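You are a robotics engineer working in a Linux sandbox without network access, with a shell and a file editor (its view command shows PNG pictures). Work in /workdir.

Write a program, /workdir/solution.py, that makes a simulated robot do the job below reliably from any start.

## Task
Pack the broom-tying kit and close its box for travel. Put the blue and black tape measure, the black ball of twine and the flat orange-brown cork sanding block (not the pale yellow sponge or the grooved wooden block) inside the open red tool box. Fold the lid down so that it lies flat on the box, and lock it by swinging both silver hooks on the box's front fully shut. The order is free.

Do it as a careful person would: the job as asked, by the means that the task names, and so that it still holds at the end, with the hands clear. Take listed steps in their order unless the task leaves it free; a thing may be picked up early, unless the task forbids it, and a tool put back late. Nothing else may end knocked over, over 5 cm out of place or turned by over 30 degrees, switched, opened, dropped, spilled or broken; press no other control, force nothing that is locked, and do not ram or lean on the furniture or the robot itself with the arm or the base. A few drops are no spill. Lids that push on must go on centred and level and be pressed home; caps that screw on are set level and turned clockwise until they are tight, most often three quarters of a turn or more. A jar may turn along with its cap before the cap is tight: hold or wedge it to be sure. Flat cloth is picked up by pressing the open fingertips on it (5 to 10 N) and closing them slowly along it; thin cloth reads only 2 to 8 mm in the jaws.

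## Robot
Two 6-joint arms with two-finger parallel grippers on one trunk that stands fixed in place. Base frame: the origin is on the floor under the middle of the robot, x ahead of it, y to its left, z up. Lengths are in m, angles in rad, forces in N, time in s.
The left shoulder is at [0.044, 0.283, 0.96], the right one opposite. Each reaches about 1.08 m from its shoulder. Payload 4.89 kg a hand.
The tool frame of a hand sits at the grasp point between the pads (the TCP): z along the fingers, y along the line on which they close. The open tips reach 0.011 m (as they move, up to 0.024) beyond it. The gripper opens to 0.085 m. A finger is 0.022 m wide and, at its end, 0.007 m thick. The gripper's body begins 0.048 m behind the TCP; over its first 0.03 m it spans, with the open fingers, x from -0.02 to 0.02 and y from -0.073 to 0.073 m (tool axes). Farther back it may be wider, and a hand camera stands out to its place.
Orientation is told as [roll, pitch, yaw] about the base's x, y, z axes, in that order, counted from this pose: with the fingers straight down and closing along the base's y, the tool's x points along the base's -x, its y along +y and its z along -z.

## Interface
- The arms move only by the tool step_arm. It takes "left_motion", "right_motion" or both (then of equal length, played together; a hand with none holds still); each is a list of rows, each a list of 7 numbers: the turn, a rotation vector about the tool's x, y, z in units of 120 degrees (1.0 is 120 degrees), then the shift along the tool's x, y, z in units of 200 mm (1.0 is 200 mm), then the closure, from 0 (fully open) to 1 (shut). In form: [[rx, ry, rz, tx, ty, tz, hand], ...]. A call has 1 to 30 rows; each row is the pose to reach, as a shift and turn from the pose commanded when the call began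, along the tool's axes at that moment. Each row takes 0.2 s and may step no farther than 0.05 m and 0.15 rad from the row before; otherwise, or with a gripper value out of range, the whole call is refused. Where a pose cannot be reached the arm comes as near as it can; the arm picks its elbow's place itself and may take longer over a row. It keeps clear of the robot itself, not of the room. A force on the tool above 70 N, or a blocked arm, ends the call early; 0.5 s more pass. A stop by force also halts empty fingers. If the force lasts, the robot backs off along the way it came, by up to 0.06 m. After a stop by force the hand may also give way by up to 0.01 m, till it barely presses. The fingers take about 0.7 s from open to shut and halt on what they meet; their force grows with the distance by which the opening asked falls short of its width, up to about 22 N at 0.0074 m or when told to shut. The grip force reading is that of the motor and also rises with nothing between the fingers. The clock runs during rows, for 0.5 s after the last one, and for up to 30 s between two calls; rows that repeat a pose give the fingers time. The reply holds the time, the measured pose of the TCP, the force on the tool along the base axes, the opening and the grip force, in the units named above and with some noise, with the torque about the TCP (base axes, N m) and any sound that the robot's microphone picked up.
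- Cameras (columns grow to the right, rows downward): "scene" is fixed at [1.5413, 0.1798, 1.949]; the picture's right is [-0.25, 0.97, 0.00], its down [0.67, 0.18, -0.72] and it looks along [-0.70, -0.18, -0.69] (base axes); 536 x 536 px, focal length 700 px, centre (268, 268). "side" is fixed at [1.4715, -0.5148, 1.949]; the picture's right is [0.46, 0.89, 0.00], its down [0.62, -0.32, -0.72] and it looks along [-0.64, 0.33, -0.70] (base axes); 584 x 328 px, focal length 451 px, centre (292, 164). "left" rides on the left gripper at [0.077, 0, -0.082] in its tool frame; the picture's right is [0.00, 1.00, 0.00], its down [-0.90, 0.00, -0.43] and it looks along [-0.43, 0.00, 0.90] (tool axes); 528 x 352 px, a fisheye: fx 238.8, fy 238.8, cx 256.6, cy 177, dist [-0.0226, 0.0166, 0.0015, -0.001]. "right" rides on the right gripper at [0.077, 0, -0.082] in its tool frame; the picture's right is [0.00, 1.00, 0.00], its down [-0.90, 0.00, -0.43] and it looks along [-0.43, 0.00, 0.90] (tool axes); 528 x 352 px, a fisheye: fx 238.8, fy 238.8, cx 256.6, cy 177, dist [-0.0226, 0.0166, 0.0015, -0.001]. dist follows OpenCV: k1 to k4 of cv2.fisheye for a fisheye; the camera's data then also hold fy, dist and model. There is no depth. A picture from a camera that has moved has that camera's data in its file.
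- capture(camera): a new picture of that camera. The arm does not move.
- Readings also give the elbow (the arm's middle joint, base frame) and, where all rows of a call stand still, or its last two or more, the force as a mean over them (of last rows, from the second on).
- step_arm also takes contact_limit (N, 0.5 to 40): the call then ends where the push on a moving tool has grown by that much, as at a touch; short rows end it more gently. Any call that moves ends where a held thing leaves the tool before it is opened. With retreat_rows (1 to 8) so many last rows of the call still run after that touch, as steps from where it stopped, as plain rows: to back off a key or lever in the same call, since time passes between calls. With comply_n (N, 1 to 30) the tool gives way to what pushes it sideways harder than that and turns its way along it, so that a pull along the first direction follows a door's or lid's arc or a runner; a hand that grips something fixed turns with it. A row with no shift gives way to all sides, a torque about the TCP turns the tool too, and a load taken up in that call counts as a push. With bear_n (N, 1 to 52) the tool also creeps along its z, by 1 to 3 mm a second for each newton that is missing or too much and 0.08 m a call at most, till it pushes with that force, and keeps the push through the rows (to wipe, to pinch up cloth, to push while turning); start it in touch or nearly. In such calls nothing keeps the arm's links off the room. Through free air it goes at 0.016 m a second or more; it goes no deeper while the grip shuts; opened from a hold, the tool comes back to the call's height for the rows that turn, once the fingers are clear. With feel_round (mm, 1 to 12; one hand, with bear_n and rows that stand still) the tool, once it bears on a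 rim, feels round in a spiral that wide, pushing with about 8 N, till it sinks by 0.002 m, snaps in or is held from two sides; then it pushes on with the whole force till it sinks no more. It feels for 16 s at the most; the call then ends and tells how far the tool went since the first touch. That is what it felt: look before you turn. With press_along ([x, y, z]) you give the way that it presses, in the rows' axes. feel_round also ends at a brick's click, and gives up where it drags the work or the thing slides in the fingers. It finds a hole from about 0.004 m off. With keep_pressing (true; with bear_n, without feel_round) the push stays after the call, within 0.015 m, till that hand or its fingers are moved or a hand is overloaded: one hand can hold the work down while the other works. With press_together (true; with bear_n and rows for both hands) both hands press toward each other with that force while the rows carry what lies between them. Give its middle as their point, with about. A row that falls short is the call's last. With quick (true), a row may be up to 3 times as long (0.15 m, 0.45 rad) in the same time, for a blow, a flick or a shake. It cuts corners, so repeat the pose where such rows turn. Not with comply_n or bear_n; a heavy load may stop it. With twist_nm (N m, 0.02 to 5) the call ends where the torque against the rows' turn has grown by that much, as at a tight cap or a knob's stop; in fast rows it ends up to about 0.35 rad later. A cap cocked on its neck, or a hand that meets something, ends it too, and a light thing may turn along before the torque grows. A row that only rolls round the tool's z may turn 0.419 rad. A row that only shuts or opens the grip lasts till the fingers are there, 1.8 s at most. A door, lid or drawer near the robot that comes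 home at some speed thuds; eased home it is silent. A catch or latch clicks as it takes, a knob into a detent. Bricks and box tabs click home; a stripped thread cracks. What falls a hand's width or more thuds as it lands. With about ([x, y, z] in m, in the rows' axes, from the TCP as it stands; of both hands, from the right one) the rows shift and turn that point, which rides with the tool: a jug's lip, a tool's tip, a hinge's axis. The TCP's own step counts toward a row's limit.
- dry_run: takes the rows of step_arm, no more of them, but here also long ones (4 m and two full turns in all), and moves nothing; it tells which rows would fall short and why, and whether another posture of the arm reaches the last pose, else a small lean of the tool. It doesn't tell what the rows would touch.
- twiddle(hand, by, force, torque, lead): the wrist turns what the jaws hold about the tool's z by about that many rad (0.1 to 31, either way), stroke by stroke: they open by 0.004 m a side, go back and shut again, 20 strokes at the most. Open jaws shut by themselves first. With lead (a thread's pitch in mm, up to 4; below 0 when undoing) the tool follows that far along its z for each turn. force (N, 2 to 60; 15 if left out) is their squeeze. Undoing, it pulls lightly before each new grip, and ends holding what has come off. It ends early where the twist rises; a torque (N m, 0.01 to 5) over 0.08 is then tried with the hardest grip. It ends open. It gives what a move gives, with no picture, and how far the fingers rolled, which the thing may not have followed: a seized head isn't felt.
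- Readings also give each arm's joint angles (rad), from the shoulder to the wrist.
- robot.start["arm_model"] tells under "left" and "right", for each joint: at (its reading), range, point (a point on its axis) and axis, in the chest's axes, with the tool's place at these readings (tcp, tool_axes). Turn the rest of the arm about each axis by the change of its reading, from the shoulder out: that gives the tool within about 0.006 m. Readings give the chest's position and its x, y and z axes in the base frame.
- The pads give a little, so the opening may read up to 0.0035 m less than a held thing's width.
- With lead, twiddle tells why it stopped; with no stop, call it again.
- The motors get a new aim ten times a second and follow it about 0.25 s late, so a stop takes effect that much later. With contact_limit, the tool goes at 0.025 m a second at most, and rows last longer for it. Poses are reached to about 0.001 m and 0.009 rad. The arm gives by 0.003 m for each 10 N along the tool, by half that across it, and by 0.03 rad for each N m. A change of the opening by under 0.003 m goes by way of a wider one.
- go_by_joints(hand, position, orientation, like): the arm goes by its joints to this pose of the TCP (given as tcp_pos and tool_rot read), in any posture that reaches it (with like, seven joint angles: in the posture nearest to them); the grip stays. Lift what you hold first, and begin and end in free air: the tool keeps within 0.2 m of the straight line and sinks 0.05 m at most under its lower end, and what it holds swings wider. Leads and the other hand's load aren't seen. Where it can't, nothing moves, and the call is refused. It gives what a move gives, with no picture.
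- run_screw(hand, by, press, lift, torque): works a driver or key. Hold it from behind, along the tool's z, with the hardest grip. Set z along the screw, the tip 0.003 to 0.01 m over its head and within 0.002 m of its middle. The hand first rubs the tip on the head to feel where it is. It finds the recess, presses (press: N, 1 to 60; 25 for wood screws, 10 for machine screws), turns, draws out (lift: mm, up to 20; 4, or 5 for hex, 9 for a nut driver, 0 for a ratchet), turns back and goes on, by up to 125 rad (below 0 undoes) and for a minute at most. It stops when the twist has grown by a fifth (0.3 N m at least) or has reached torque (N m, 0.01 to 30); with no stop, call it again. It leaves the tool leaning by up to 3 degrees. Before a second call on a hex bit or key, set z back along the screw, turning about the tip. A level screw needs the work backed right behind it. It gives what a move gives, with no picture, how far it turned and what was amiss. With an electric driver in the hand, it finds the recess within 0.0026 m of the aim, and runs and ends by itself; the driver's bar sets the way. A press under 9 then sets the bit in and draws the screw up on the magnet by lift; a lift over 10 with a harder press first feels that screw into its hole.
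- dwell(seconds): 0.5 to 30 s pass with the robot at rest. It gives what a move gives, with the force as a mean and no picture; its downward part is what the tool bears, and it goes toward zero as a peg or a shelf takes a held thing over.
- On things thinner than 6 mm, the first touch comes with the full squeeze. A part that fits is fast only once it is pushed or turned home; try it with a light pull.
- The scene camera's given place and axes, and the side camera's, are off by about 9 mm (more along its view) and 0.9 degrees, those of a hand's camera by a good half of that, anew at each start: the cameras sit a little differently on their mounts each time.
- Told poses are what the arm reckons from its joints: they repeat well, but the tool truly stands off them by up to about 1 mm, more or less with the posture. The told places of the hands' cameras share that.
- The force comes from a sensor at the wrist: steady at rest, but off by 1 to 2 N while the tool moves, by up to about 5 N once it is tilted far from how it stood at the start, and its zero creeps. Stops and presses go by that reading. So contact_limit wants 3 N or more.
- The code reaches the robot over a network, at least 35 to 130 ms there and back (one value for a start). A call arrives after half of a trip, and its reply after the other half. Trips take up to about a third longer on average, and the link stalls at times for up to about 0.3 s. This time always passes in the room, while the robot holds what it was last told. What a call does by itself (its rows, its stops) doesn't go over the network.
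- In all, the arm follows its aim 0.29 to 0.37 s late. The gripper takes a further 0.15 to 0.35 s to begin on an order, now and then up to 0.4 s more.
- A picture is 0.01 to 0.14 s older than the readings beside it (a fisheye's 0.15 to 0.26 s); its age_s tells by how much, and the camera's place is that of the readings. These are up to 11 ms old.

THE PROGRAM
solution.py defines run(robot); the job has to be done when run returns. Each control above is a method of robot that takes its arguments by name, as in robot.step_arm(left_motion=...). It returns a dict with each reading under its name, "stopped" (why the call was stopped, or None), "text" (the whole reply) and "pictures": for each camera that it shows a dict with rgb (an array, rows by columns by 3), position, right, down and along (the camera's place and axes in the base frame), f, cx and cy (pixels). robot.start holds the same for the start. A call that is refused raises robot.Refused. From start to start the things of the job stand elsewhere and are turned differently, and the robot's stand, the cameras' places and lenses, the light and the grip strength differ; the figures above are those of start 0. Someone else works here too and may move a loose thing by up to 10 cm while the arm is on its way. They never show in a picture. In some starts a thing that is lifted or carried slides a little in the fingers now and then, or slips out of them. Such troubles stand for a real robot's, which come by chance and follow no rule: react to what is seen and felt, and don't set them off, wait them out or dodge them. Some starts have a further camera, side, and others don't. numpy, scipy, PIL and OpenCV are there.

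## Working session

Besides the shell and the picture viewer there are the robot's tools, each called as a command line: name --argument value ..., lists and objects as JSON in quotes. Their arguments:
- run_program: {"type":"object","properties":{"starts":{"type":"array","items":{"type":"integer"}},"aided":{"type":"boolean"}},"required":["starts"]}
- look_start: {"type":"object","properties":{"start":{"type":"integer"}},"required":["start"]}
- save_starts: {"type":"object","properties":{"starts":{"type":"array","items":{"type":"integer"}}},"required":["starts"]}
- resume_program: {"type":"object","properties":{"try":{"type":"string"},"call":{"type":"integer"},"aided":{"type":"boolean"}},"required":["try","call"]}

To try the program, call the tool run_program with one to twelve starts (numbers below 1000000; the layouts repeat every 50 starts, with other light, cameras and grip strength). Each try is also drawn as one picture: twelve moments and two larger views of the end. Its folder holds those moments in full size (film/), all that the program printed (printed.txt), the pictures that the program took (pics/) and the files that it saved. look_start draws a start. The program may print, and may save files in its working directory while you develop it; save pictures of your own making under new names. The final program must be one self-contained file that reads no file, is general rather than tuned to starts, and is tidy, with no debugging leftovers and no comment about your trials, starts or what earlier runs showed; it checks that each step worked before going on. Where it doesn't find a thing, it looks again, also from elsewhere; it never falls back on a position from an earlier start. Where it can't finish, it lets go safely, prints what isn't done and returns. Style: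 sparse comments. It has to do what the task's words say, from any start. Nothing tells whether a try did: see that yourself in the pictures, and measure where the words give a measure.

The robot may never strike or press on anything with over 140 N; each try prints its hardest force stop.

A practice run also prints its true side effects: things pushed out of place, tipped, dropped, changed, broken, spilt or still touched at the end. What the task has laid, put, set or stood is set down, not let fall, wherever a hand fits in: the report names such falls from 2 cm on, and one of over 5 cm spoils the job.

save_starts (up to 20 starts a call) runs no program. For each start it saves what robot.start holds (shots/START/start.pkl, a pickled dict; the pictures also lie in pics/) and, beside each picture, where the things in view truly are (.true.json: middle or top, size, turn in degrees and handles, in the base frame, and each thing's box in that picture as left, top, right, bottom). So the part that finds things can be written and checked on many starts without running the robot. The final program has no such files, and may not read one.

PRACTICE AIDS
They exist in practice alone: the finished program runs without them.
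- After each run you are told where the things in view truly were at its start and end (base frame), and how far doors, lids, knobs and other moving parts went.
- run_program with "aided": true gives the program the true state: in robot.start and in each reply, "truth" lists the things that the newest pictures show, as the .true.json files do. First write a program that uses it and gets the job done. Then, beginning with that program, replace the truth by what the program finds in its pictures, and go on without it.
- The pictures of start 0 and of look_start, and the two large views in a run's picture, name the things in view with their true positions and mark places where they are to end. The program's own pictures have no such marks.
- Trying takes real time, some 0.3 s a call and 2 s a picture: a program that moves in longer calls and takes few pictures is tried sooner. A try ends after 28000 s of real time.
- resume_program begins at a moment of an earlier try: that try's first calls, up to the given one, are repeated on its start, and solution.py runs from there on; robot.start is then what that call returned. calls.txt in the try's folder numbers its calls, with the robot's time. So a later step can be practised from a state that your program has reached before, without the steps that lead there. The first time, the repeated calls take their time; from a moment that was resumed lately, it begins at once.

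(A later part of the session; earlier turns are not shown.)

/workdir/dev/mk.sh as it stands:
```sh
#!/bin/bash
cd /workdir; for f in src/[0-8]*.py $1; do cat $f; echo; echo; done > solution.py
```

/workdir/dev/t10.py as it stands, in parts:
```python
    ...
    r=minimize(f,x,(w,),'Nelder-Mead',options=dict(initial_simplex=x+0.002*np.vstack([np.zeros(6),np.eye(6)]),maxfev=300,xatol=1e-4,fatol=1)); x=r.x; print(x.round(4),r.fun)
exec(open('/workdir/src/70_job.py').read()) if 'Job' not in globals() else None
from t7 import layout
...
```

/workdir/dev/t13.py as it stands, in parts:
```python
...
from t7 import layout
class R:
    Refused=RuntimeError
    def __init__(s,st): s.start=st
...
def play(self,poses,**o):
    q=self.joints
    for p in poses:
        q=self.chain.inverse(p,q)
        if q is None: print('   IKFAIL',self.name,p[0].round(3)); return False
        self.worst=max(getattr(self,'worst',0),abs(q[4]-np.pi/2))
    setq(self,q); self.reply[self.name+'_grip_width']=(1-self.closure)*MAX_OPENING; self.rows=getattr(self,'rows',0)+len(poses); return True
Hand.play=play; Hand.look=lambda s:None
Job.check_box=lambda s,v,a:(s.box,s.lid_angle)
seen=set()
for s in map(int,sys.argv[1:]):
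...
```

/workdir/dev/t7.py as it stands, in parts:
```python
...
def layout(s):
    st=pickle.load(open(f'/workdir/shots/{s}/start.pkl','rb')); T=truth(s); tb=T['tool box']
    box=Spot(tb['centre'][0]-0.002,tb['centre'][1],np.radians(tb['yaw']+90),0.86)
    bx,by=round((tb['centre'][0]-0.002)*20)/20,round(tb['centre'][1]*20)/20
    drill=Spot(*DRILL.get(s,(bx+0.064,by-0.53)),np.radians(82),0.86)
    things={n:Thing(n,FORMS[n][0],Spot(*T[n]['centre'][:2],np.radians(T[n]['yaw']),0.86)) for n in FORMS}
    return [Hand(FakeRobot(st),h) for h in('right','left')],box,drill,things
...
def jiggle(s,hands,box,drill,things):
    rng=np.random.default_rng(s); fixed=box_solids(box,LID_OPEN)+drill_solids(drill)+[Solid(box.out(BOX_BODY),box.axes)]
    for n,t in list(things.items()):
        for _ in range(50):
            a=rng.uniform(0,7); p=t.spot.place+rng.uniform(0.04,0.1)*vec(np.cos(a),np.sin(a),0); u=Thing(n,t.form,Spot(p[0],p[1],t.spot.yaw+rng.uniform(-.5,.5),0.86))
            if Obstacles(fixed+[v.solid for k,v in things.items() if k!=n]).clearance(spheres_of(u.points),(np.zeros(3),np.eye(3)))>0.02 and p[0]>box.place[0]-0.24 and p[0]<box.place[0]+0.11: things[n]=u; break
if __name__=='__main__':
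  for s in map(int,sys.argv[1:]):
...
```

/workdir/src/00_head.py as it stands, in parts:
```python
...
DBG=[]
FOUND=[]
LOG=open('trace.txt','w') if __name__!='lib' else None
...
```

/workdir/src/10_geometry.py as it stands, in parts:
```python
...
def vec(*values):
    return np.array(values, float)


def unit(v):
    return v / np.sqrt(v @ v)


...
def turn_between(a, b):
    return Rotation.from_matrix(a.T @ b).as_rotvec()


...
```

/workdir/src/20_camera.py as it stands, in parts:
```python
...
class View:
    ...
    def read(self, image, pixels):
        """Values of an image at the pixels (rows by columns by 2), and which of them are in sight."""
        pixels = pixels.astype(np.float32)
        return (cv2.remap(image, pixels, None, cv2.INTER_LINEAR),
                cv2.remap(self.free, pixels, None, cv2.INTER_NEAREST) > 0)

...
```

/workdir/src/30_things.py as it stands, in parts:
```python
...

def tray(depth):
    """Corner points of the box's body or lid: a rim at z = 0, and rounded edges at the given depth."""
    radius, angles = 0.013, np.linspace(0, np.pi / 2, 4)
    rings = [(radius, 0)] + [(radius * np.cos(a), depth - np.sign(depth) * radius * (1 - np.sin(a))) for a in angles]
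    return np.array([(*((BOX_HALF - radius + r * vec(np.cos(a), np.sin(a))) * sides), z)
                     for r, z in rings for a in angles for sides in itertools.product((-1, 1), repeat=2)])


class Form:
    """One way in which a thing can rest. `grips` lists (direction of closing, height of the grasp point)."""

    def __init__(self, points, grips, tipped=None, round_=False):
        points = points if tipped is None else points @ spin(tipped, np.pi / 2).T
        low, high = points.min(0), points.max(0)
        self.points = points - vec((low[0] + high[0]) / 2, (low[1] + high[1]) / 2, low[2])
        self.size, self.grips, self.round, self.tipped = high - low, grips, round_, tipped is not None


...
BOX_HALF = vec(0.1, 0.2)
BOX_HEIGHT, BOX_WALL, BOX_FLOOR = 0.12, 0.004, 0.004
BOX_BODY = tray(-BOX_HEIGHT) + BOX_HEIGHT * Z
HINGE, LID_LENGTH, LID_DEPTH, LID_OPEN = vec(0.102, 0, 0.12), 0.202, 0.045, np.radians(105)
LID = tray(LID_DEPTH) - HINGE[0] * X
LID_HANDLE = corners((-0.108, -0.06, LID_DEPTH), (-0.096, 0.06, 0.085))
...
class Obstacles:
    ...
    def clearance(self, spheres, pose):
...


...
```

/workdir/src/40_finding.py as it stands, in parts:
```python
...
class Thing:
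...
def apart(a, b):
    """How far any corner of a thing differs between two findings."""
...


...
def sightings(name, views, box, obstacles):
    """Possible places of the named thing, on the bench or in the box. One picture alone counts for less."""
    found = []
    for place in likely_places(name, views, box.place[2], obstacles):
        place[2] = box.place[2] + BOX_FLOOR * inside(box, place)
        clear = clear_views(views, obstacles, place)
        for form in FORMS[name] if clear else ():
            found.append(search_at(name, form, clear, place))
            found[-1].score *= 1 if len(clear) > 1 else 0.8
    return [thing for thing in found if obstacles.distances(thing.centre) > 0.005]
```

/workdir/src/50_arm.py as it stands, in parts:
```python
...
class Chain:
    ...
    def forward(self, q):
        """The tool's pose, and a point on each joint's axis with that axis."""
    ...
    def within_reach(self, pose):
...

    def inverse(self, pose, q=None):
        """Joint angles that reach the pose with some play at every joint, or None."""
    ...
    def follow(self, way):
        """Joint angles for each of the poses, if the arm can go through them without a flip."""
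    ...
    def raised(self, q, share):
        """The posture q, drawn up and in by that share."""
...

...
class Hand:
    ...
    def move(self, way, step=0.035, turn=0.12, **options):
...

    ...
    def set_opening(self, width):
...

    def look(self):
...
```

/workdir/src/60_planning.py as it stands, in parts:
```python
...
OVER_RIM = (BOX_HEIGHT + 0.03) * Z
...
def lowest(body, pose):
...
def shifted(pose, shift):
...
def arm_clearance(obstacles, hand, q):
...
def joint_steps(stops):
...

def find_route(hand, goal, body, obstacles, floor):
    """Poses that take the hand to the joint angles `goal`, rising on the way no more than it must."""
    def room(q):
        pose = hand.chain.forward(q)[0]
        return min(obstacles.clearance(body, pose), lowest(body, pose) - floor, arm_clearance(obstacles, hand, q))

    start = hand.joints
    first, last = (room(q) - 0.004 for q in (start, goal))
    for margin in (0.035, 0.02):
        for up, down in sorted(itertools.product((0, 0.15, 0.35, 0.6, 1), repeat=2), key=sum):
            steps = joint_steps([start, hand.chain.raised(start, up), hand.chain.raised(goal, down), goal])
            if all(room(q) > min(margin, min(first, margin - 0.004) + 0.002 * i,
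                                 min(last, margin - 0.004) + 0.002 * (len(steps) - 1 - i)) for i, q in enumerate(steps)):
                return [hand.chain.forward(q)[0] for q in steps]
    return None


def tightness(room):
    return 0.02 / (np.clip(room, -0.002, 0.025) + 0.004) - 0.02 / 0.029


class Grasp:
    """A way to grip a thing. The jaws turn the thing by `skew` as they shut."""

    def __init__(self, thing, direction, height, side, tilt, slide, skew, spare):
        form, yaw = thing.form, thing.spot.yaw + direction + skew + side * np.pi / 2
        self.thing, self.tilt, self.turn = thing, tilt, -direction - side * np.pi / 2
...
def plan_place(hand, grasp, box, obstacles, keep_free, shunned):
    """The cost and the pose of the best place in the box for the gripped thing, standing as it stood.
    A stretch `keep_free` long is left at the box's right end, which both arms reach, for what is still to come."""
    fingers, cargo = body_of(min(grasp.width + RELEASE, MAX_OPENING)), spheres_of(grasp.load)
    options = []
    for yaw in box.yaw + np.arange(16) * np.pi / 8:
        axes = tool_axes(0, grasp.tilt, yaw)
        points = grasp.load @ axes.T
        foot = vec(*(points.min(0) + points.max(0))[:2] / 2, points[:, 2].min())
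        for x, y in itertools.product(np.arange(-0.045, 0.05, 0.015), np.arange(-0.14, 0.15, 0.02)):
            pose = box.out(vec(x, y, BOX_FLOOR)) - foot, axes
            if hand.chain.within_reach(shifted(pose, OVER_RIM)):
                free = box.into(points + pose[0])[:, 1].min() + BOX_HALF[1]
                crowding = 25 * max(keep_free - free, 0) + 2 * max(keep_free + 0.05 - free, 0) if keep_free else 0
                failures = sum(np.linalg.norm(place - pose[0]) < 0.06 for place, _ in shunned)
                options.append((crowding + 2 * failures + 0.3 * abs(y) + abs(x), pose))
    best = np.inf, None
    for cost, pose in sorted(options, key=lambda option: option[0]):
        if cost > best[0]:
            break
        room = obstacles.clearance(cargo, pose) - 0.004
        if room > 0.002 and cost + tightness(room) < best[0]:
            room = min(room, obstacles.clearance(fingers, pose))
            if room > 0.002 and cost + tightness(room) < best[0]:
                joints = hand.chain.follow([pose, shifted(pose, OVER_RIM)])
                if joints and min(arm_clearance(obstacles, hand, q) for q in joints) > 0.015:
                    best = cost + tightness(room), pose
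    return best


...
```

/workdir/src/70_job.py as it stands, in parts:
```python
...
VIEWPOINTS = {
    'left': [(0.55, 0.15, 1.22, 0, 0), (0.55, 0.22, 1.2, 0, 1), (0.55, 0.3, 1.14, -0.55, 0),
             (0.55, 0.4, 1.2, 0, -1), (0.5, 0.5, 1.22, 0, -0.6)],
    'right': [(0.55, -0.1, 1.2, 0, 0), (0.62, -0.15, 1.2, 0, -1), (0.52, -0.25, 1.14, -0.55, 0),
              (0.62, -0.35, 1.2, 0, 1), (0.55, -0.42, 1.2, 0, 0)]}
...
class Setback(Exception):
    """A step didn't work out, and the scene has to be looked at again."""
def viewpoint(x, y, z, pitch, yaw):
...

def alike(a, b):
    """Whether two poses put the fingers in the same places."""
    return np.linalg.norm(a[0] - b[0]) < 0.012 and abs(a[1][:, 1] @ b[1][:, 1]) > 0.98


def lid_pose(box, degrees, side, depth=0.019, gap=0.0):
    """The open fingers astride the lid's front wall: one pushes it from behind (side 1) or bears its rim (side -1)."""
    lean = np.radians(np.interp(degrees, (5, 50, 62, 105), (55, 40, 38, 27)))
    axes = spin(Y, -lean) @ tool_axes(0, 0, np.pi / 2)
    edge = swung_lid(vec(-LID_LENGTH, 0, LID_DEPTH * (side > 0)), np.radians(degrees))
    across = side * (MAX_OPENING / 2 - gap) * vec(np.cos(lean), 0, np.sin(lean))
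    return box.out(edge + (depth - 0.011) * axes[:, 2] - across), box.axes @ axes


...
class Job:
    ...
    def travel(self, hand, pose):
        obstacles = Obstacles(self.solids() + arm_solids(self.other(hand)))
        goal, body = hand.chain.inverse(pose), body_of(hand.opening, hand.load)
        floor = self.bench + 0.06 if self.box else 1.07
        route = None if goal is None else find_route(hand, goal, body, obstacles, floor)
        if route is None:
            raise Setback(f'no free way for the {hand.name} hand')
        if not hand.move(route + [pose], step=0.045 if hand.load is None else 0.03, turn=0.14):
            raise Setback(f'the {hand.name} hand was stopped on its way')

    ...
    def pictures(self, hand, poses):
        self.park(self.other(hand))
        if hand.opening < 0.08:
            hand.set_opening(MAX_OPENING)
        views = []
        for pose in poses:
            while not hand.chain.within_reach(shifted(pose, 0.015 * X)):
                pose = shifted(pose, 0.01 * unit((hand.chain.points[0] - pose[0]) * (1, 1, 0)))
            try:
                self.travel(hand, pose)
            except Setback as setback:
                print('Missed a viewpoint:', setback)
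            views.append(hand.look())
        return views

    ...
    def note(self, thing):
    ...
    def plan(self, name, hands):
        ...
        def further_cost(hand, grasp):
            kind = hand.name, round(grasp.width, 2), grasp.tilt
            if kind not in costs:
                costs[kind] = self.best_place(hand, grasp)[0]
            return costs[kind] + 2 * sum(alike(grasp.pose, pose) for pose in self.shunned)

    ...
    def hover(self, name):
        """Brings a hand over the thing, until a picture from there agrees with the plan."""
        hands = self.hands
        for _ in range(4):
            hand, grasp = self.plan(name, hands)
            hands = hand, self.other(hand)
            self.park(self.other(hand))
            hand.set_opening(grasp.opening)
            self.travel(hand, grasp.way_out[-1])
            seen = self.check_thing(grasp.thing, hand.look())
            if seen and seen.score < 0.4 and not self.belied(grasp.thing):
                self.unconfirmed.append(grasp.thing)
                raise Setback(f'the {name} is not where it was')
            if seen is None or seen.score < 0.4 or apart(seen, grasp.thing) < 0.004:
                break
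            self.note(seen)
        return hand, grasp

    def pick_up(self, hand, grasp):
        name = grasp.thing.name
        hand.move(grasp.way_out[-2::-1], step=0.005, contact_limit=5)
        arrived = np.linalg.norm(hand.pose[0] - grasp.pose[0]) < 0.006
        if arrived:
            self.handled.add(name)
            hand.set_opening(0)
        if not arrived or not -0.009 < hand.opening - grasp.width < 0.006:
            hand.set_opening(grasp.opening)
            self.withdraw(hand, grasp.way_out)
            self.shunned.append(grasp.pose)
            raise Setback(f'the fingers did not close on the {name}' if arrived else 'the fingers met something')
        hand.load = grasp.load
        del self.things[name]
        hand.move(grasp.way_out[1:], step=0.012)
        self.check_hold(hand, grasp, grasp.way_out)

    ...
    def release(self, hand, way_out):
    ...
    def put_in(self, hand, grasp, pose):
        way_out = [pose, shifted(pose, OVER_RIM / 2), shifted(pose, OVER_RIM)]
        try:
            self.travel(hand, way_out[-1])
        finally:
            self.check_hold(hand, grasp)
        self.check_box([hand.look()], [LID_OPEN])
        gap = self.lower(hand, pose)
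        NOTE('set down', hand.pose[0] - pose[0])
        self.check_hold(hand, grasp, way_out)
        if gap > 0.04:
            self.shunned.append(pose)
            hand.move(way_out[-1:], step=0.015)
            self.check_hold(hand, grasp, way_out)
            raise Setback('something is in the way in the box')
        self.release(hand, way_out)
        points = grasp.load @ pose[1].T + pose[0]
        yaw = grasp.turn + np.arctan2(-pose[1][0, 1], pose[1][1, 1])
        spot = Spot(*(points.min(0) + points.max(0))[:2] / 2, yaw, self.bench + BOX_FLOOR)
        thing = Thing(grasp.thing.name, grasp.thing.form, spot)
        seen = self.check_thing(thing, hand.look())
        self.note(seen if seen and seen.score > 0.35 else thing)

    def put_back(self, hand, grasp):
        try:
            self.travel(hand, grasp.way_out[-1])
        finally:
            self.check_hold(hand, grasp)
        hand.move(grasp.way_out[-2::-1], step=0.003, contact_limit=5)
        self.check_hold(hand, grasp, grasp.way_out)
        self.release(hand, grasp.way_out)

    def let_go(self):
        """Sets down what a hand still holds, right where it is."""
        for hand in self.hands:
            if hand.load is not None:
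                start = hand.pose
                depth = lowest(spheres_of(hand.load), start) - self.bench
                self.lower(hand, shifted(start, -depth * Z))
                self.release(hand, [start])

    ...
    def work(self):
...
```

```bash
cd /workdir; export OMP_NUM_THREADS=1 OPENBLAS_NUM_THREADS=1; python3 - <<'E'
p='src/30_things.py'; s=open(p).read()
old=s[s.index('def tray('):s.index('class Form:')]
new='''def tray(depth, rounding):
    """Corner points of the box's body or lid: a rim at z = 0, and rounded edges at the given depth."""
    radius, angles = 0.01, np.linspace(0, np.pi / 2, 4)
    rings = [(radius, 0)] + [(radius - rounding * (1 - np.cos(a)), depth - np.sign(depth) * rounding * (1 - np.sin(a)))
                             for a in angles]
    return np.array([(*((BOX_HALF - radius + r * vec(np.cos(a), np.sin(a))) * sides), z)
                     for r, z in rings for a in angles for sides in itertools.product((-1, 1), repeat=2)])


'''
s=s.replace(old,new).replace('tray(-BOX_HEIGHT)','tray(-BOX_HEIGHT, 0.009)').replace('tray(LID_DEPTH)','tray(LID_DEPTH, 0.005)')
open(p,'w').write(s)

p='src/40_finding.py'; s=open(p).read()
s=s.replace("1 if len(clear) > 1 else 0.8","1 if len(clear) > 1 else 0.6")
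open(p,'w').write(s)

p='src/60_planning.py'; s=open(p).read()
old=s[s.index('def find_route('):s.index('def tightness(')]
new='''def find_route(hand, goal, body, obstacles, floor):
    """Poses that take the hand to the joint angles `goal`. It rises on the way no more than it must,
    and tries detours at random where that isn't enough."""
    def room(q):
        pose = hand.chain.forward(q)[0]
        return min(obstacles.clearance(body, pose), lowest(body, pose) - floor, arm_clearance(obstacles, hand, q))

    def free(steps, margin):
        first, last = (min(end, margin) - 0.004 for end in ends)
        return all(room(steps[i]) > min(margin, first + 0.002 * i, last + 0.002 * (len(steps) - 1 - i))
                   for i in sorted(range(len(steps)), key=lambda i: min(i, len(steps) - 1 - i)))

    start, chance = hand.joints, np.random.default_rng(0)
    ends = room(start), room(goal)
    for margin, scatter, rounds in ((0.035, 0, 1), (0.02, 0, 1), (0.02, 0.12, 8), (0.012, 0, 1), (0.012, 0.2, 8)):
        for shares in rounds * sorted(itertools.product((0, 0.15, 0.35, 0.6, 1), repeat=2), key=sum):
            vias = [np.clip(hand.chain.raised(q, share) + chance.normal(0, scatter, 6), hand.chain.low, hand.chain.high)
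                    for q, share in zip((start, goal), shares)]
            steps = joint_steps([start, *vias, goal])
            if free(steps, margin):
                ROUTE[:] = [margin, scatter, shares]
                return [hand.chain.forward(q)[0] for q in steps]
    return None


'''
s=s.replace(old,new)
open(p,'w').write(s)

p='src/00_head.py'; s=open(p).read()
s=s.replace("FOUND=[]","ROUTE=[]")
open(p,'w').write(s)

p='src/70_job.py'; s=open(p).read()
s=s.replace('''            while not hand.chain.within_reach(shifted(pose, 0.015 * X)):
                pose = shifted(pose, 0.01 * unit((hand.chain.points[0] - pose[0]) * (1, 1, 0)))
''','''            inward = unit((hand.chain.points[0] - pose[0]) * (1, 1, 0))
            nearer = (shifted(pose, step * inward) for step in np.arange(0, 0.2, 0.02))
            pose = next((near for near in nearer if hand.chain.inverse(near) is not None), pose)
''')
old=s[s.index('def alike('):s.index('def lid_pose(')]
new='''def likeness(a, b):
    """1 for two poses that put the fingers in the same places, 2 if they also hold the hand alike."""
    if np.linalg.norm(a[0] - b[0]) > 0.012 or abs(a[1][:, 1] @ b[1][:, 1]) < 0.98:
        return 0
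    return 1 + (np.linalg.norm(turn_between(a[1], b[1])) < 0.3)


'''
s=s.replace(old,new).replace("2 * sum(alike(grasp.pose, pose)","1.5 * sum(likeness(grasp.pose, pose)")
s=s.replace('''            hand.set_opening(grasp.opening)
            self.travel(hand, grasp.way_out[-1])
''','''            hand.set_opening(grasp.opening)
            try:
                self.travel(hand, grasp.way_out[-1])
            except Setback:
                self.shunned.append(grasp.pose)
                raise
''')
s=s.replace('''            raise Setback(f'no free way for the {hand.name} hand')
''','''            raise Setback(f'no free way for the {hand.name} hand')
        if ROUTE[0] < 0.03: NOTE('route', ROUTE)
''')
s=s.replace('''        if arrived:
            self.handled.add(name)
''','''        if arrived:
            seen = fit_thing(name, grasp.thing.form, [hand.look()], grasp.thing.spot, known=True)
            NOTE('at grasp', seen, apart(seen, grasp.thing))
            self.handled.add(name)
''')
open(p,'w').write(s)
E
cat > dev/t18.py <<'E'
from lib import *
from t7 import layout, jiggle
src=open('/workdir/dev/t13.py').read(); exec(src[src.index('class R:'):src.index('seen=set()')])
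OUT=[]
def NOTE(*a):
    if a[0]=='route': OUT.append(f'R{a[1][0]}/{a[1][1]}')
    if a[0]=='plan': OUT.append(f'{a[1][:4]}:{a[2][0]},r{min(a[7],.099)*1000:.0f}')
    if a[0]=='SETBACK': OUT.append(f'!!{a[1]}')
Job.survey=lambda s:[s.pictures(h,[viewpoint(*p) for p in VIEWPOINTS[h.name]]) for h in (s.left,s.right)]
Job.find_things=lambda s,v:True; Job.check_thing=lambda s,t,v:None
def fit_thing(n,f,v,sp,known): return Thing(n,f,sp,0.7)
def hook_angle(*a): return 0.001
_pick=Job.pick_up; _play=Hand.play
def pick(s,h,g): h.w=g.width; _pick(s,h,g)
def play2(s,poses,**o):
    if o.get('contact_limit')==3.5: poses=[shifted(poses[-1],0.012*Z)]
    r=_play(s,poses,**o)
    if s.closure==1 and getattr(s,'w',0): s.reply[s.name+'_grip_width']=s.w
    return r
_rel=Job.release
def rel(s,h,w): _rel(s,h,w); h.w=0
Job.pick_up=pick; Hand.play=play2; Job.release=rel
import io,contextlib
if __name__=='__main__':
  for s in map(int,sys.argv[1:]):
    L=layout(s%50)
    if s>=50: jiggle(s,*L)
    hands,box,drill,things=L; OUT.clear(); t=time.time()
    j=Job(R(hands[0].robot.start)); j.box,j.drill,j.bench,j.things=box,drill,0.86,things
    with contextlib.redirect_stdout(io.StringIO()) as f: j.work()
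    extra=[l for l in f.getvalue().split('\n') if l and not l.startswith(('Done','Setback'))]
    print(s,*OUT[:12],*extra[:4],round(time.time()-t),flush=True)
E
python3 dev/t18.py $(seq 0 2 39) > /tmp/a.txt 2>&1 & python3 dev/t18.py $(seq 1 2 39) > /tmp/b.txt 2>&1; wait; sort -n /tmp/a.txt /tmp/b.txt | cut -c1-220
```

```text
                                                              ~~~~~~~~~~^^^^^^^^^^^^^^^^^^^^^^^^^^^^^^^^^^^^^^^^^^
                                                              ~~~~~~~~~~^^^^^^^^^^^^^^^^^^^^^^^^^^^^^^^^^^^^^^^^^^
                                                         ~~~~~~^^
                                                         ~~~~~~^^
                                  ~~~~~^^^^^^^
                                  ~~~~~^^^^^^^
                               **options)
                               **options)
                      ^^^^^^^^^^^^
                      ^^^^^^^^^^^^
                  ~~~^^^^^^^^^^^^^^^^^^^^^^^^^^^^^^^^^^^^^^^^^^^^^^^^^^^^^^^^^^^^^^^^^^^^^^^^^^^^^^^^^^^^^^^^
                  ~~~^^^^^^^^^^^^^^^^^^^^^^^^^^^^^^^^^^^^^^^^^^^^^^^^^^^^^^^^^^^^^^^^^^^^^^^^^^^^^^^^^^^^^^^^
              ~~~~^^^^^^^^
              ~~~~^^^^^^^^
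        initial_simplex=x[:n] + step * np.vstack([np.zeros(n), np.eye(n)]), xatol=step / 10, fatol=1, maxfev=80))
        initial_simplex=x[:n] + step * np.vstack([np.zeros(n), np.eye(n)]), xatol=step / 10, fatol=1, maxfev=80))
    best = minimize(misfit, x[:n], (width,), 'Nelder-Mead', options=dict(
    best = minimize(misfit, x[:n], (width,), 'Nelder-Mead', options=dict(
    def pick(s,h,g): h.w=g.width; _pick(s,h,g)
    def pick(s,h,g): h.w=g.width; _pick(s,h,g)
    fsim[k] = func(sim[k])
    fsim[k] = func(sim[k])
    fx = function(np.copy(x), *(wrapper_args + args))
    fx = function(np.copy(x), *(wrapper_args + args))
    pixels, normals = view.outline(points, count)
    pixels, normals = view.outline(points, count)
    res = _minimize_neldermead(fun, x0, args, callback, bounds=bounds,
    res = _minimize_neldermead(fun, x0, args, callback, bounds=bounds,
    return pull * ((part[:2] - start.place[:2]) ** 2).sum() - edge_score(views, placed(spot(part), bodies), width)
    return pull * ((part[:2] - start.place[:2]) ** 2).sum() - edge_score(views, placed(spot(part), bodies), width)
    seen = fit_thing(name, grasp.thing.form, [hand.look()], grasp.thing.spot, known=True)
    seen = fit_thing(name, grasp.thing.form, [hand.look()], grasp.thing.spot, known=True)
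    self.attempt(count > 0)
    self.attempt(count > 0)
    self.pack()
    self.pack()
    self.pick_up(hand, grasp)
    self.pick_up(hand, grasp)
    spot, score = fit(views, [(form.points, edge_of(name))], start, ((4, 0.008), (2, 0.003)), not form.round)
    spot, score = fit(views, [(form.points, edge_of(name))], start, ((4, 0.008), (2, 0.003)), not form.round)
    with contextlib.redirect_stdout(io.StringIO()) as f: j.work()
    with contextlib.redirect_stdout(io.StringIO()) as f: j.work()
    ~~~~~~~~~^^
    ~~~~~~~~~^^
    ~~~~~~~~~~~~^^^^^^^^^^^
    ~~~~~~~~~~~~^^^^^^^^^^^
    ~~~~~~~~~~~~^^^^^^^^^^^^^
    ~~~~~~~~~~~~^^^^^^^^^^^^^
  File "/workdir/dev/t18.py", line 14, in pick
  File "/workdir/dev/t18.py", line 14, in pick
  File "/workdir/dev/t18.py", line 30, in <module>
  File "/workdir/dev/t18.py", line 30, in <module>
  File "/workdir/src/40_finding.py", line 194, in fit_thing
  File "/workdir/src/40_finding.py", line 194, in fit_thing
  File "/workdir/src/40_finding.py", line 57, in edge_score
  File "/workdir/src/40_finding.py", line 57, in edge_score
  File "/workdir/src/40_finding.py", line 82, in misfit
  File "/workdir/src/40_finding.py", line 82, in misfit
  File "/workdir/src/40_finding.py", line 85, in fit
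  File "/workdir/src/40_finding.py", line 85, in fit
  File "/workdir/src/70_job.py", line 239, in pick_up
  File "/workdir/src/70_job.py", line 239, in pick_up
  File "/workdir/src/70_job.py", line 331, in pack
  File "/workdir/src/70_job.py", line 331, in pack
  File "/workdir/src/70_job.py", line 405, in attempt
  File "/workdir/src/70_job.py", line 405, in attempt
  File "/workdir/src/70_job.py", line 416, in work
  File "/workdir/src/70_job.py", line 416, in work
AttributeError: 'NoneType' object has no attribute 'outline'
AttributeError: 'NoneType' object has no attribute 'outline'
Traceback (most recent call last):
Traceback (most recent call last):
```

```bash
cd /workdir; export OMP_NUM_THREADS=1 OPENBLAS_NUM_THREADS=1; sed -i 's/^_pick=Job.pick_up/import lib; lib.NOTE,lib.fit_thing,lib.hook_angle=NOTE,fit_thing,hook_angle\n_pick=Job.pick_up/' dev/t18.py
python3 dev/t18.py $(seq 0 2 39) > /tmp/a.txt 2>/tmp/e.txt & python3 dev/t18.py $(seq 1 2 39) > /tmp/b.txt 2>/dev/null; wait; tail -3 /tmp/e.txt; sort -n /tmp/a.txt /tmp/b.txt | cut -c1-220
```

```text
0 sand:r,r15 R0.02/0.12 tape:r,r52 ball:r,r87 8
1 sand:l,r29 tape:r,r72 ball:r,r65 5
2 sand:r,r40 tape:r,r50 ball:r,r99 6
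3 tape:r,r20 sand:r,r44 ball:r,r99 R0.02/0 8
4 tape:r,r33 sand:r,r92 ball:r,r59 8
5 sand:r,r9 R0.02/0 tape:r,r37 ball:r,r30 8
6 sand:r,r41 tape:r,r37 ball:r,r26 R0.02/0 8
7 sand:r,r34 tape:r,r39 ball:r,r99 R0.02/0 12
8 sand:r,r24 tape:r,r22 ball:r,r99 10
9 tape:r,r26 sand:r,r32 ball:r,r71 R0.02/0 9
10 tape:r,r21 R0.02/0 sand:r,r30 ball:r,r82 R0.02/0 13
11 tape:r,r40 sand:r,r99 ball:r,r89 R0.02/0 6
12 sand:r,r13 tape:r,r39 ball:r,r96 9
13 tape:r,r52 sand:r,r33 ball:r,r99 R0.02/0 8
14 sand:l,r25 ball:r,r32 tape:r,r22 R0.02/0 7
15 tape:r,r23 sand:r,r65 ball:r,r99 R0.02/0 10
16 sand:r,r74 !!no free way for the right hand tape:r,r31 ball:r,r75 !!not found: sanding block !!not found: sanding block !!not found: sanding block !!not found: sanding block !!not found: sanding block !!not found: san
17 sand:r,r92 tape:r,r28 ball:r,r73 R0.02/0 9
18 tape:r,r35 sand:r,r69 ball:r,r99 R0.02/0 5
19 tape:l,r8 sand:r,r25 ball:r,r27 R0.02/0 8
20 sand:r,r50 tape:r,r99 ball:r,r99 9
21 sand:l,r3 tape:r,r26 ball:r,r99 6
22 sand:l,r25 tape:r,r94 ball:r,r25 R0.02/0 7
23 tape:r,r9 R0.02/0 sand:r,r14 ball:r,r25 4
24 ball:r,r19 sand:r,r12 tape:r,r21 R0.02/0 11
25 sand:l,r35 ball:r,r13 tape:r,r35 4
26 tape:r,r22 sand:r,r45 ball:r,r99 R0.02/0 6
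27 tape:r,r17 sand:r,r71 ball:r,r99 9
28 tape:l,r23 sand:r,r36 ball:r,r99 R0.02/0 6
29 sand:l,r93 ball:r,r22 tape:r,r37 R0.02/0.12 11
30 tape:r,r9 sand:r,r18 ball:r,r99 R0.02/0 8
31 sand:l,r18 R0.02/0 tape:r,r99 ball:r,r91 R0.02/0 12
32 tape:r,r6 sand:r,r32 ball:r,r99 R0.02/0 14
33 sand:r,r25 tape:r,r81 ball:r,r40 R0.02/0 6
34 sand:r,r14 tape:r,r39 ball:r,r89 6
35 tape:r,r12 sand:r,r27 ball:r,r74 R0.02/0 14
36 ball:r,r36 tape:r,r54 sand:r,r73 13
37 tape:r,r9 sand:r,r24 ball:r,r99 R0.02/0 14
38 tape:l,r20 sand:r,r99 ball:r,r99 R0.02/0 7
39 sand:l,r31 tape:r,r58 ball:r,r99 5
```

```bash
cd /workdir; export OMP_NUM_THREADS=1 OPENBLAS_NUM_THREADS=1; python3 - <<'E'
p='src/60_planning.py'; s=open(p).read()
s=s.replace("hand.chain.follow([pose, shifted(pose, OVER_RIM)])","hand.chain.follow([shifted(pose, OVER_RIM), pose])")
open(p,'w').write(s)
p='src/70_job.py'; s=open(p).read()
s=s.replace('''            self.shunned.append(pose)
            hand.move(way_out[-1:], step=0.015)''','''            hand.move(way_out[-1:], step=0.015)''')
s=s.replace('''                if hand.load is not None:
                    self.put_back(hand, grasp)''','''                if hand.load is not None:
                    self.shunned.append(pose)
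                    self.put_back(hand, grasp)''')
s=s.replace('''        self.release(hand, grasp.way_out)

''','''        self.release(hand, grasp.way_out)
        self.note(grasp.thing)

''')
open(p,'w').write(s)
E
python3 dev/t18.py 16 $(seq 50 2 89) $(seq 100 2 139) > /tmp/a.txt 2>/tmp/e.txt & python3 dev/t18.py $(seq 51 2 89) $(seq 101 2 139) > /tmp/b.txt 2>/dev/null; wait; tail -3 /tmp/e.txt; cat /tmp/a.txt /tmp/b.txt | wc -l;  sort -n /tmp/a.txt /tmp/b.txt | grep -E '^16|!!|Miss|IK|R0.012|,r[0-5] ' | cut -c1-200
```

```text
81
16 sand:r,r78 tape:r,r25 ball:r,r47 R0.02/0 5
50 ball:r,r72 tape:r,r18 !!no room to grip the sanding block !!no room to grip the sanding block !!no room to grip the sanding block !!no room to grip the sanding block !!no room to grip the sanding b
55 sand:r,r0 R0.02/0.12 tape:r,r42 ball:r,r32 9
62 tape:r,r55 ball:r,r27 !!no room to grip the sanding block !!no room to grip the sanding block !!no room to grip the sanding block !!no room to grip the sanding block !!no room to grip the sanding b
75 sand:r,r22 ball:r,r3 R0.02/0 tape:l,r17 13
```

```bash
cd /workdir; dev/mk.sh; python3 -c "import ast;ast.parse(open('solution.py').read())"
```

```text
(no output)
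```

run_program --starts '[7,8,9,10,11,12,13,14]'

```text
start 7: the program ran to its end; ended at 361 s after 129 calls; force stops 0; side effects: none; picture: runs/011_start7/film.png
truly, at the start (base frame, m): tape measure middle [0.567, -0.295, 0.893], turned -166.0 degrees; tool box middle [0.652, 0.1, 0.922], turned -90.0 degrees; ball of twine middle [0.494, -0.388, 0.895], turned -116.0 degrees; sanding block middle [0.631, -0.191, 0.875], turned -58.0 degrees; tool box lid middle [0.814, 0.1, 1.07], turned to 105.0 degrees (shut 0.0, open 105.0); left tool box latch middle [0.542, 0.192, 0.955], turned to 60.0 degrees (shut 0.0, open 60.0); right tool box latch middle [0.542, -0.048, 0.955], turned to 60.0 degrees (shut 0.0, open 60.0)
truly, at the end (base frame, m): tape measure middle [0.65, 0.082, 0.897], turned -90.0 degrees; tool box middle [0.652, 0.1, 0.922], turned -90.0 degrees; ball of twine middle [0.649, -0.021, 0.899], turned 109.0 degrees; sanding block middle [0.65, 0.2, 0.879], turned -90.0 degrees; tool box lid middle [0.65, 0.1, 1.017], turned to -0.0 degrees (shut 0.0, open 105.0); left tool box latch middle [0.542, 0.215, 0.974], turned to 0.0 degrees (shut 0.0, open 60.0); right tool box latch middle [0.542, -0.025, 0.974], turned to 0.0 degrees (shut 0.0, open 60.0); drill direction switch middle [0.709, -0.429, 1.024], slid to 0.005 (shut -0.005, open 0.005); cordless drill middle [0.714, -0.43, 0.998], turned 82.0 degrees; drill trigger middle [0.717, -0.407, 1.015], slid to -0.0 (shut 0.0, open 0.008)
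truly, parts that move: tool box lid turns from 0 (shut) to 105 (open) degrees: 105 at the start, -0 to 105 on the way, -0 at the end; left tool box latch turns from 0 (shut) to 60 (open) degrees: 60 at the start, 0 to 60 on the way, 0 at the end; right tool box latch turns from 0 (shut) to 60 (open) degrees: 60 at the start, -0 to 60 on the way, 0 at the end; drill direction switch slides from -5 (shut) to 5 (open) mm: 5 at the start, 5 to 5 on the way, 5 at the end; drill trigger slides from 0 (shut) to 8 (open) mm: -0 at the start, -0 to -0 on the way, -0 at the end; drill chuck turns from 0 (shut) to 360 (open) degrees: 0 at the start, 0 to 0 on the way, 0 at the end; drill battery release latch turns from 0 (shut) to 14 (open) degrees: -0 at the start, -0 to -0 on the way, -0 at the end; broom head bristles turns from 0 (shut) to 28 (open) degrees: 0.1 at the start, 0.1 to 0.1 on the way, 0.1 at the end
Done: packed, closed and locked.

start 8: the program ran to its end; ended at 388 s after 126 calls; force stops 0; side effects: none; picture: runs/011_start8/film.png
truly, at the start (base frame, m): tape measure middle [0.764, -0.192, 0.893], turned -91.0 degrees; tool box middle [0.752, 0.15, 0.922], turned -90.0 degrees; ball of twine middle [0.528, -0.277, 0.895], turned -95.0 degrees; sanding block middle [0.604, -0.116, 0.875], turned -9.0 degrees; tool box lid middle [0.914, 0.15, 1.07], turned to 105.0 degrees (shut 0.0, open 105.0); left tool box latch middle [0.642, 0.242, 0.955], turned to 60.0 degrees (shut 0.0, open 60.0); right tool box latch middle [0.642, 0.002, 0.955], turned to 60.0 degrees (shut 0.0, open 60.0)
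truly, at the end (base frame, m): tape measure middle [0.749, 0.091, 0.897], turned 0.0 degrees; tool box middle [0.752, 0.15, 0.922], turned -90.0 degrees; ball of twine middle [0.748, 0.012, 0.899], turned 27.0 degrees; sanding block middle [0.749, 0.214, 0.879], turned 90.0 degrees; tool box lid middle [0.749, 0.15, 1.017], turned to -0.0 degrees (shut 0.0, open 105.0); left tool box latch middle [0.642, 0.265, 0.974], turned to 0.0 degrees (shut 0.0, open 60.0); right tool box latch middle [0.642, 0.025, 0.974], turned to 0.0 degrees (shut 0.0, open 60.0)
truly, parts that move: tool box lid turns from 0 (shut) to 105 (open) degrees: 105 at the start, -0 to 105 on the way, -0 at the end; left tool box latch turns from 0 (shut) to 60 (open) degrees: 60 at the start, -0 to 60 on the way, 0 at the end; right tool box latch turns from 0 (shut) to 60 (open) degrees: 60 at the start, -0 to 60 on the way, 0 at the end; drill chuck turns from 0 (shut) to 360 (open) degrees: 0 at the start, 0 to 0 on the way, 0 at the end; drill trigger slides from 0 (shut) to 8 (open) mm: -0 at the start, -0 to -0 on the way, -0 at the end; drill battery release latch turns from 0 (shut) to 14 (open) degrees: -0 at the start, -0 to -0 on the way, -0 at the end; drill direction switch slides from -5 (shut) to 5 (open) mm: 5 at the start, 5 to 5 on the way, 5 at the end; broom head bristles turns from 0 (shut) to 28 (open) degrees: 0.1 at the start, 0.1 to 0.1 on the way, 0.1 at the end
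Done: packed, closed and locked.

start 9: the program ran to its end; ended at 1883 s after 669 calls; force stops 0; side effects: twine on the floor; picture: runs/011_start9/film.png
truly, at the start (base frame, m): tape measure middle [0.483, 0.023, 0.893], turned -150.0 degrees; tool box middle [0.652, 0.2, 0.922], turned -90.0 degrees; ball of twine middle [0.527, -0.383, 0.895], turned -51.0 degrees; sanding block middle [0.491, -0.241, 0.875], turned -9.0 degrees; tool box lid middle [0.814, 0.2, 1.07], turned to 105.0 degrees (shut 0.0, open 105.0); left tool box latch middle [0.542, 0.292, 0.955], turned to 60.0 degrees (shut 0.0, open 60.0); right tool box latch middle [0.542, 0.052, 0.955], turned to 60.0 degrees (shut 0.0, open 60.0); drill chuck middle [0.727, -0.231, 1.058], turned to 0.0 degrees (shut 0.0, open 360.0)
truly, at the end (base frame, m): tape measure middle [0.651, 0.27, 0.897], turned -89.0 degrees; tool box middle [0.652, 0.2, 0.922], turned -90.0 degrees; ball of twine middle [0.417, -0.163, 0.037], turned 140.0 degrees; sanding block middle [0.653, 0.138, 0.879], turned 180.0 degrees; tool box lid middle [0.814, 0.2, 1.07], turned to 105.0 degrees (shut 0.0, open 105.0); left tool box latch middle [0.542, 0.292, 0.955], turned to 60.0 degrees (shut 0.0, open 60.0); right tool box latch middle [0.542, 0.052, 0.955], turned to 60.0 degrees (shut 0.0, open 60.0)
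truly, parts that move: tool box lid turns from 0 (shut) to 105 (open) degrees: 105 at the start, 105 to 105 on the way, 105 at the end; left tool box latch turns from 0 (shut) to 60 (open) degrees: 60 at the start, 60 to 60 on the way, 60 at the end; right tool box latch turns from 0 (shut) to 60 (open) degrees: 60 at the start, 60 to 60 on the way, 60 at the end; drill chuck turns from 0 (shut) to 360 (open) degrees: 0 at the start, 0 to 0 on the way, 0 at the end; drill direction switch slides from -5 (shut) to 5 (open) mm: 5 at the start, 5 to 5 on the way, 5 at the end; drill trigger slides from 0 (shut) to 8 (open) mm: -0 at the start, -0 to -0 on the way, -0 at the end; drill battery release latch turns from 0 (shut) to 14 (open) degrees: -0 at the start, -0 to -0 on the way, -0 at the end; broom head bristles turns from 0 (shut) to 28 (open) degrees: 0.1 at the start, 0.1 to 0.1 on the way, 0.1 at the end
Setback: the tape measure slipped out of the fingers
Setback: the fingers did not close on the sanding block
Setback: the ball of twine slipped out of the fingers
Setback: the ball of twine slipped out of the fingers
Setback: not found: ball of twine
Setback: the ball of twine is not where it was
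Setback: the ball of twine is not where it was
Setback: not found: ball of twine
Setback: not found: ball of twine
Setback: not found: ball of twine
Setback: not found: ball of twine
Setback: not found: ball of twine
Not done: the ball of twine is not in the box; the lid is not down; the right hook is not shut; the left hook is not shut

start 10: the program ran to its end; ended at 381 s after 129 calls; force stops 0; side effects: none; picture: runs/011_start10/film.png
truly, at the start (base frame, m): tape measure middle [0.647, -0.166, 0.893], turned 60.0 degrees; tool box middle [0.652, 0.2, 0.922], turned -90.0 degrees; ball of twine middle [0.496, -0.291, 0.895], turned 62.0 degrees; sanding block middle [0.466, -0.047, 0.875], turned -16.0 degrees; tool box lid middle [0.814, 0.2, 1.07], turned to 105.0 degrees (shut 0.0, open 105.0); left tool box latch middle [0.542, 0.292, 0.955], turned to 60.0 degrees (shut 0.0, open 60.0); right tool box latch middle [0.542, 0.052, 0.955], turned to 60.0 degrees (shut 0.0, open 60.0); drill chuck middle [0.728, -0.231, 1.058], turned to 0.0 degrees (shut 0.0, open 360.0)
truly, at the end (base frame, m): tape measure middle [0.654, 0.281, 0.897], turned 90.0 degrees; tool box middle [0.652, 0.2, 0.922], turned -90.0 degrees; ball of twine middle [0.652, 0.061, 0.899], turned -163.0 degrees; sanding block middle [0.652, 0.16, 0.879], turned 0.0 degrees; tool box lid middle [0.649, 0.2, 1.017], turned to -0.0 degrees (shut 0.0, open 105.0); left tool box latch middle [0.542, 0.315, 0.974], turned to 0.0 degrees (shut 0.0, open 60.0); right tool box latch middle [0.542, 0.075, 0.974], turned to 0.0 degrees (shut 0.0, open 60.0)
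truly, parts that move: tool box lid turns from 0 (shut) to 105 (open) degrees: 105 at the start, -0 to 105 on the way, -0 at the end; left tool box latch turns from 0 (shut) to 60 (open) degrees: 60 at the start, -0 to 60 on the way, 0 at the end; right tool box latch turns from 0 (shut) to 60 (open) degrees: 60 at the start, -0 to 60 on the way, 0 at the end; drill chuck turns from 0 (shut) to 360 (open) degrees: 0 at the start, 0 to 0 on the way, 0 at the end; drill direction switch slides from -5 (shut) to 5 (open) mm: 5 at the start, 5 to 5 on the way, 5 at the end; drill trigger slides from 0 (shut) to 8 (open) mm: -0 at the start, -0 to -0 on the way, -0 at the end; drill battery release latch turns from 0 (shut) to 14 (open) degrees: -0 at the start, -0 to -0 on the way, -0 at the end; broom head bristles turns from 0 (shut) to 28 (open) degrees: 0.1 at the start, 0.1 to 0.1 on the way, 0.1 at the end
Done: packed, closed and locked.

start 11: the program ran to its end; ended at 638 s after 223 calls; force stops 0; side effects: none; picture: runs/011_start11/film.png
truly, at the start (base frame, m): tape measure middle [0.617, -0.178, 0.893], turned 136.0 degrees; tool box middle [0.652, 0.15, 0.922], turned -90.0 degrees; ball of twine middle [0.517, -0.51, 0.895], turned -98.0 degrees; sanding block middle [0.516, -0.29, 0.875], turned 169.0 degrees; tool box lid middle [0.814, 0.15, 1.07], turned to 105.0 degrees (shut 0.0, open 105.0); left tool box latch middle [0.542, 0.242, 0.955], turned to 60.0 degrees (shut 0.0, open 60.0); right tool box latch middle [0.542, 0.002, 0.955], turned to 60.0 degrees (shut 0.0, open 60.0)
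truly, at the end (base frame, m): tape measure middle [0.637, 0.21, 0.897], turned 0.0 degrees; tool box middle [0.652, 0.15, 0.922], turned -90.0 degrees; ball of twine middle [0.653, 0.007, 0.899], turned -134.0 degrees; sanding block middle [0.667, 0.109, 0.879], turned 0.0 degrees; tool box lid middle [0.649, 0.15, 1.017], turned to -0.0 degrees (shut 0.0, open 105.0); left tool box latch middle [0.542, 0.265, 0.974], turned to 0.0 degrees (shut 0.0, open 60.0); right tool box latch middle [0.542, 0.025, 0.974], turned to 0.0 degrees (shut 0.0, open 60.0); drill direction switch middle [0.709, -0.379, 1.024], slid to 0.005 (shut -0.005, open 0.005); cordless drill middle [0.714, -0.379, 0.998], turned 82.0 degrees
truly, parts that move: tool box lid turns from 0 (shut) to 105 (open) degrees: 105 at the start, -0 to 105 on the way, -0 at the end; left tool box latch turns from 0 (shut) to 60 (open) degrees: 60 at the start, -0 to 60 on the way, 0 at the end; right tool box latch turns from 0 (shut) to 60 (open) degrees: 60 at the start, -0 to 60 on the way, 0 at the end; drill direction switch slides from -5 (shut) to 5 (open) mm: 5 at the start, 5 to 5 on the way, 5 at the end; drill trigger slides from 0 (shut) to 8 (open) mm: -0 at the start, -0 to -0 on the way, -0 at the end; drill chuck turns from 0 (shut) to 360 (open) degrees: 0 at the start, 0 to 0 on the way, 0 at the end; drill battery release latch turns from 0 (shut) to 14 (open) degrees: -0 at the start, -0 to -0 on the way, -0 at the end
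Setback: the tape measure slipped out of the fingers
Setback: the sanding block slipped out of the fingers
Done: packed, closed and locked.

start 12: the program ran to its end; ended at 380 s after 129 calls; force stops 0; side effects: none; picture: runs/011_start12/film.png
truly, at the start (base frame, m): tape measure middle [0.479, -0.142, 0.893], turned 66.0 degrees; tool box middle [0.702, 0.1, 0.922], turned -90.0 degrees; ball of twine middle [0.563, -0.434, 0.895], turned 40.0 degrees; sanding block middle [0.588, -0.185, 0.875], turned 164.0 degrees; tool box lid middle [0.864, 0.1, 1.07], turned to 105.0 degrees (shut 0.0, open 105.0); left tool box latch middle [0.592, 0.192, 0.955], turned to 60.0 degrees (shut 0.0, open 60.0); right tool box latch middle [0.592, -0.048, 0.955], turned to 60.0 degrees (shut 0.0, open 60.0)
truly, at the end (base frame, m): tape measure middle [0.702, 0.062, 0.897], turned -90.0 degrees; tool box middle [0.702, 0.1, 0.922], turned -90.0 degrees; ball of twine middle [0.702, -0.039, 0.899], turned -96.0 degrees; sanding block middle [0.702, 0.181, 0.879], turned 90.0 degrees; tool box lid middle [0.699, 0.1, 1.017], turned to -0.0 degrees (shut 0.0, open 105.0); left tool box latch middle [0.592, 0.215, 0.974], turned to 0.0 degrees (shut 0.0, open 60.0); right tool box latch middle [0.592, -0.025, 0.974], turned to 0.0 degrees (shut 0.0, open 60.0)
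truly, parts that move: tool box lid turns from 0 (shut) to 105 (open) degrees: 105 at the start, -0 to 105 on the way, -0 at the end; left tool box latch turns from 0 (shut) to 60 (open) degrees: 60 at the start, -0 to 60 on the way, 0 at the end; right tool box latch turns from 0 (shut) to 60 (open) degrees: 60 at the start, -0 to 60 on the way, 0 at the end; drill direction switch slides from -5 (shut) to 5 (open) mm: 5 at the start, 5 to 5 on the way, 5 at the end; drill trigger slides from 0 (shut) to 8 (open) mm: -0 at the start, -0 to -0 on the way, -0 at the end; drill chuck turns from 0 (shut) to 360 (open) degrees: 0 at the start, 0 to 0 on the way, 0 at the end; drill battery release latch turns from 0 (shut) to 14 (open) degrees: -0 at the start, -0 to -0 on the way, -0 at the end; broom head bristles turns from 0 (shut) to 28 (open) degrees: 0.1 at the start, 0.1 to 0.1 on the way, 0.1 at the end
Done: packed, closed and locked.

start 13: the program ran to its end; ended at 374 s after 128 calls; force stops 0; side effects: none; picture: runs/011_start13/film.png
truly, at the start (base frame, m): tape measure middle [0.507, -0.053, 0.893], turned 32.0 degrees; tool box middle [0.702, 0.15, 0.922], turned -90.0 degrees; ball of twine middle [0.54, -0.457, 0.895], turned -101.0 degrees; sanding block middle [0.633, -0.36, 0.875], turned 170.0 degrees; tool box lid middle [0.864, 0.15, 1.07], turned to 105.0 degrees (shut 0.0, open 105.0); left tool box latch middle [0.592, 0.242, 0.955], turned to 60.0 degrees (shut 0.0, open 60.0); right tool box latch middle [0.592, 0.002, 0.955], turned to 60.0 degrees (shut 0.0, open 60.0)
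truly, at the end (base frame, m): tape measure middle [0.702, 0.231, 0.897], turned 91.0 degrees; tool box middle [0.702, 0.15, 0.922], turned -90.0 degrees; ball of twine middle [0.701, 0.011, 0.899], turned 48.0 degrees; sanding block middle [0.687, 0.111, 0.879], turned -1.0 degrees; tool box lid middle [0.699, 0.15, 1.017], turned to -0.0 degrees (shut 0.0, open 105.0); left tool box latch middle [0.592, 0.265, 0.974], turned to 0.0 degrees (shut 0.0, open 60.0); right tool box latch middle [0.592, 0.025, 0.974], turned to 0.0 degrees (shut 0.0, open 60.0)
truly, parts that move: tool box lid turns from 0 (shut) to 105 (open) degrees: 105 at the start, -0 to 105 on the way, -0 at the end; left tool box latch turns from 0 (shut) to 60 (open) degrees: 60 at the start, -0 to 60 on the way, 0 at the end; right tool box latch turns from 0 (shut) to 60 (open) degrees: 60 at the start, -0 to 60 on the way, 0 at the end; drill direction switch slides from -5 (shut) to 5 (open) mm: 5 at the start, 5 to 5 on the way, 5 at the end; drill trigger slides from 0 (shut) to 8 (open) mm: -0 at the start, -0 to -0 on the way, -0 at the end; drill chuck turns from 0 (shut) to 360 (open) degrees: 0 at the start, 0 to 0 on the way, 0 at the end; drill battery release latch turns from 0 (shut) to 14 (open) degrees: -0 at the start, -0 to -0 on the way, -0 at the end; broom head bristles turns from 0 (shut) to 28 (open) degrees: 0.1 at the start, 0.1 to 0.1 on the way, 0.1 at the end
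Done: packed, closed and locked.

start 14: the program ran to its end; ended at 554 s after 184 calls; force stops 0; side effects: none; picture: runs/011_start14/film.png
truly, at the start (base frame, m): tape measure middle [0.8, -0.158, 0.893], turned 124.0 degrees; tool box middle [0.752, 0.2, 0.922], turned -90.0 degrees; ball of twine middle [0.705, -0.109, 0.895], turned -22.0 degrees; sanding block middle [0.578, -0.057, 0.875], turned -116.0 degrees; tool box lid middle [0.914, 0.2, 1.07], turned to 105.0 degrees (shut 0.0, open 105.0); left tool box latch middle [0.642, 0.292, 0.955], turned to 60.0 degrees (shut 0.0, open 60.0); right tool box latch middle [0.642, 0.052, 0.955], turned to 60.0 degrees (shut 0.0, open 60.0); drill chuck middle [0.827, -0.231, 1.058], turned to 0.0 degrees (shut 0.0, open 360.0)
truly, at the end (base frame, m): tape measure middle [0.75, 0.18, 0.897], turned -90.0 degrees; tool box middle [0.752, 0.2, 0.922], turned -90.0 degrees; ball of twine middle [0.751, 0.282, 0.899], turned -97.0 degrees; sanding block middle [0.739, 0.075, 0.879], turned 90.0 degrees; tool box lid middle [0.749, 0.2, 1.017], turned to -0.0 degrees (shut 0.0, open 105.0); left tool box latch middle [0.642, 0.315, 0.974], turned to 0.0 degrees (shut 0.0, open 60.0); right tool box latch middle [0.642, 0.075, 0.974], turned to 0.0 degrees (shut 0.0, open 60.0)
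truly, parts that move: tool box lid turns from 0 (shut) to 105 (open) degrees: 105 at the start, -0 to 105 on the way, -0 at the end; left tool box latch turns from 0 (shut) to 60 (open) degrees: 60 at the start, -0 to 60 on the way, 0 at the end; right tool box latch turns from 0 (shut) to 60 (open) degrees: 60 at the start, -0 to 60 on the way, 0 at the end; drill chuck turns from 0 (shut) to 360 (open) degrees: 0 at the start, 0 to 0 on the way, 0 at the end; drill trigger slides from 0 (shut) to 8 (open) mm: -0 at the start, -0 to -0 on the way, -0 at the end; drill battery release latch turns from 0 (shut) to 14 (open) degrees: -0 at the start, -0 to -0 on the way, -0 at the end; drill direction switch slides from -5 (shut) to 5 (open) mm: 5 at the start, 5 to 5 on the way, 5 at the end; broom head bristles turns from 0 (shut) to 28 (open) degrees: 0.1 at the start, 0.1 to 0.1 on the way, 0.1 at the end
Setback: the box is not where it was
Done: packed, closed and locked.
```

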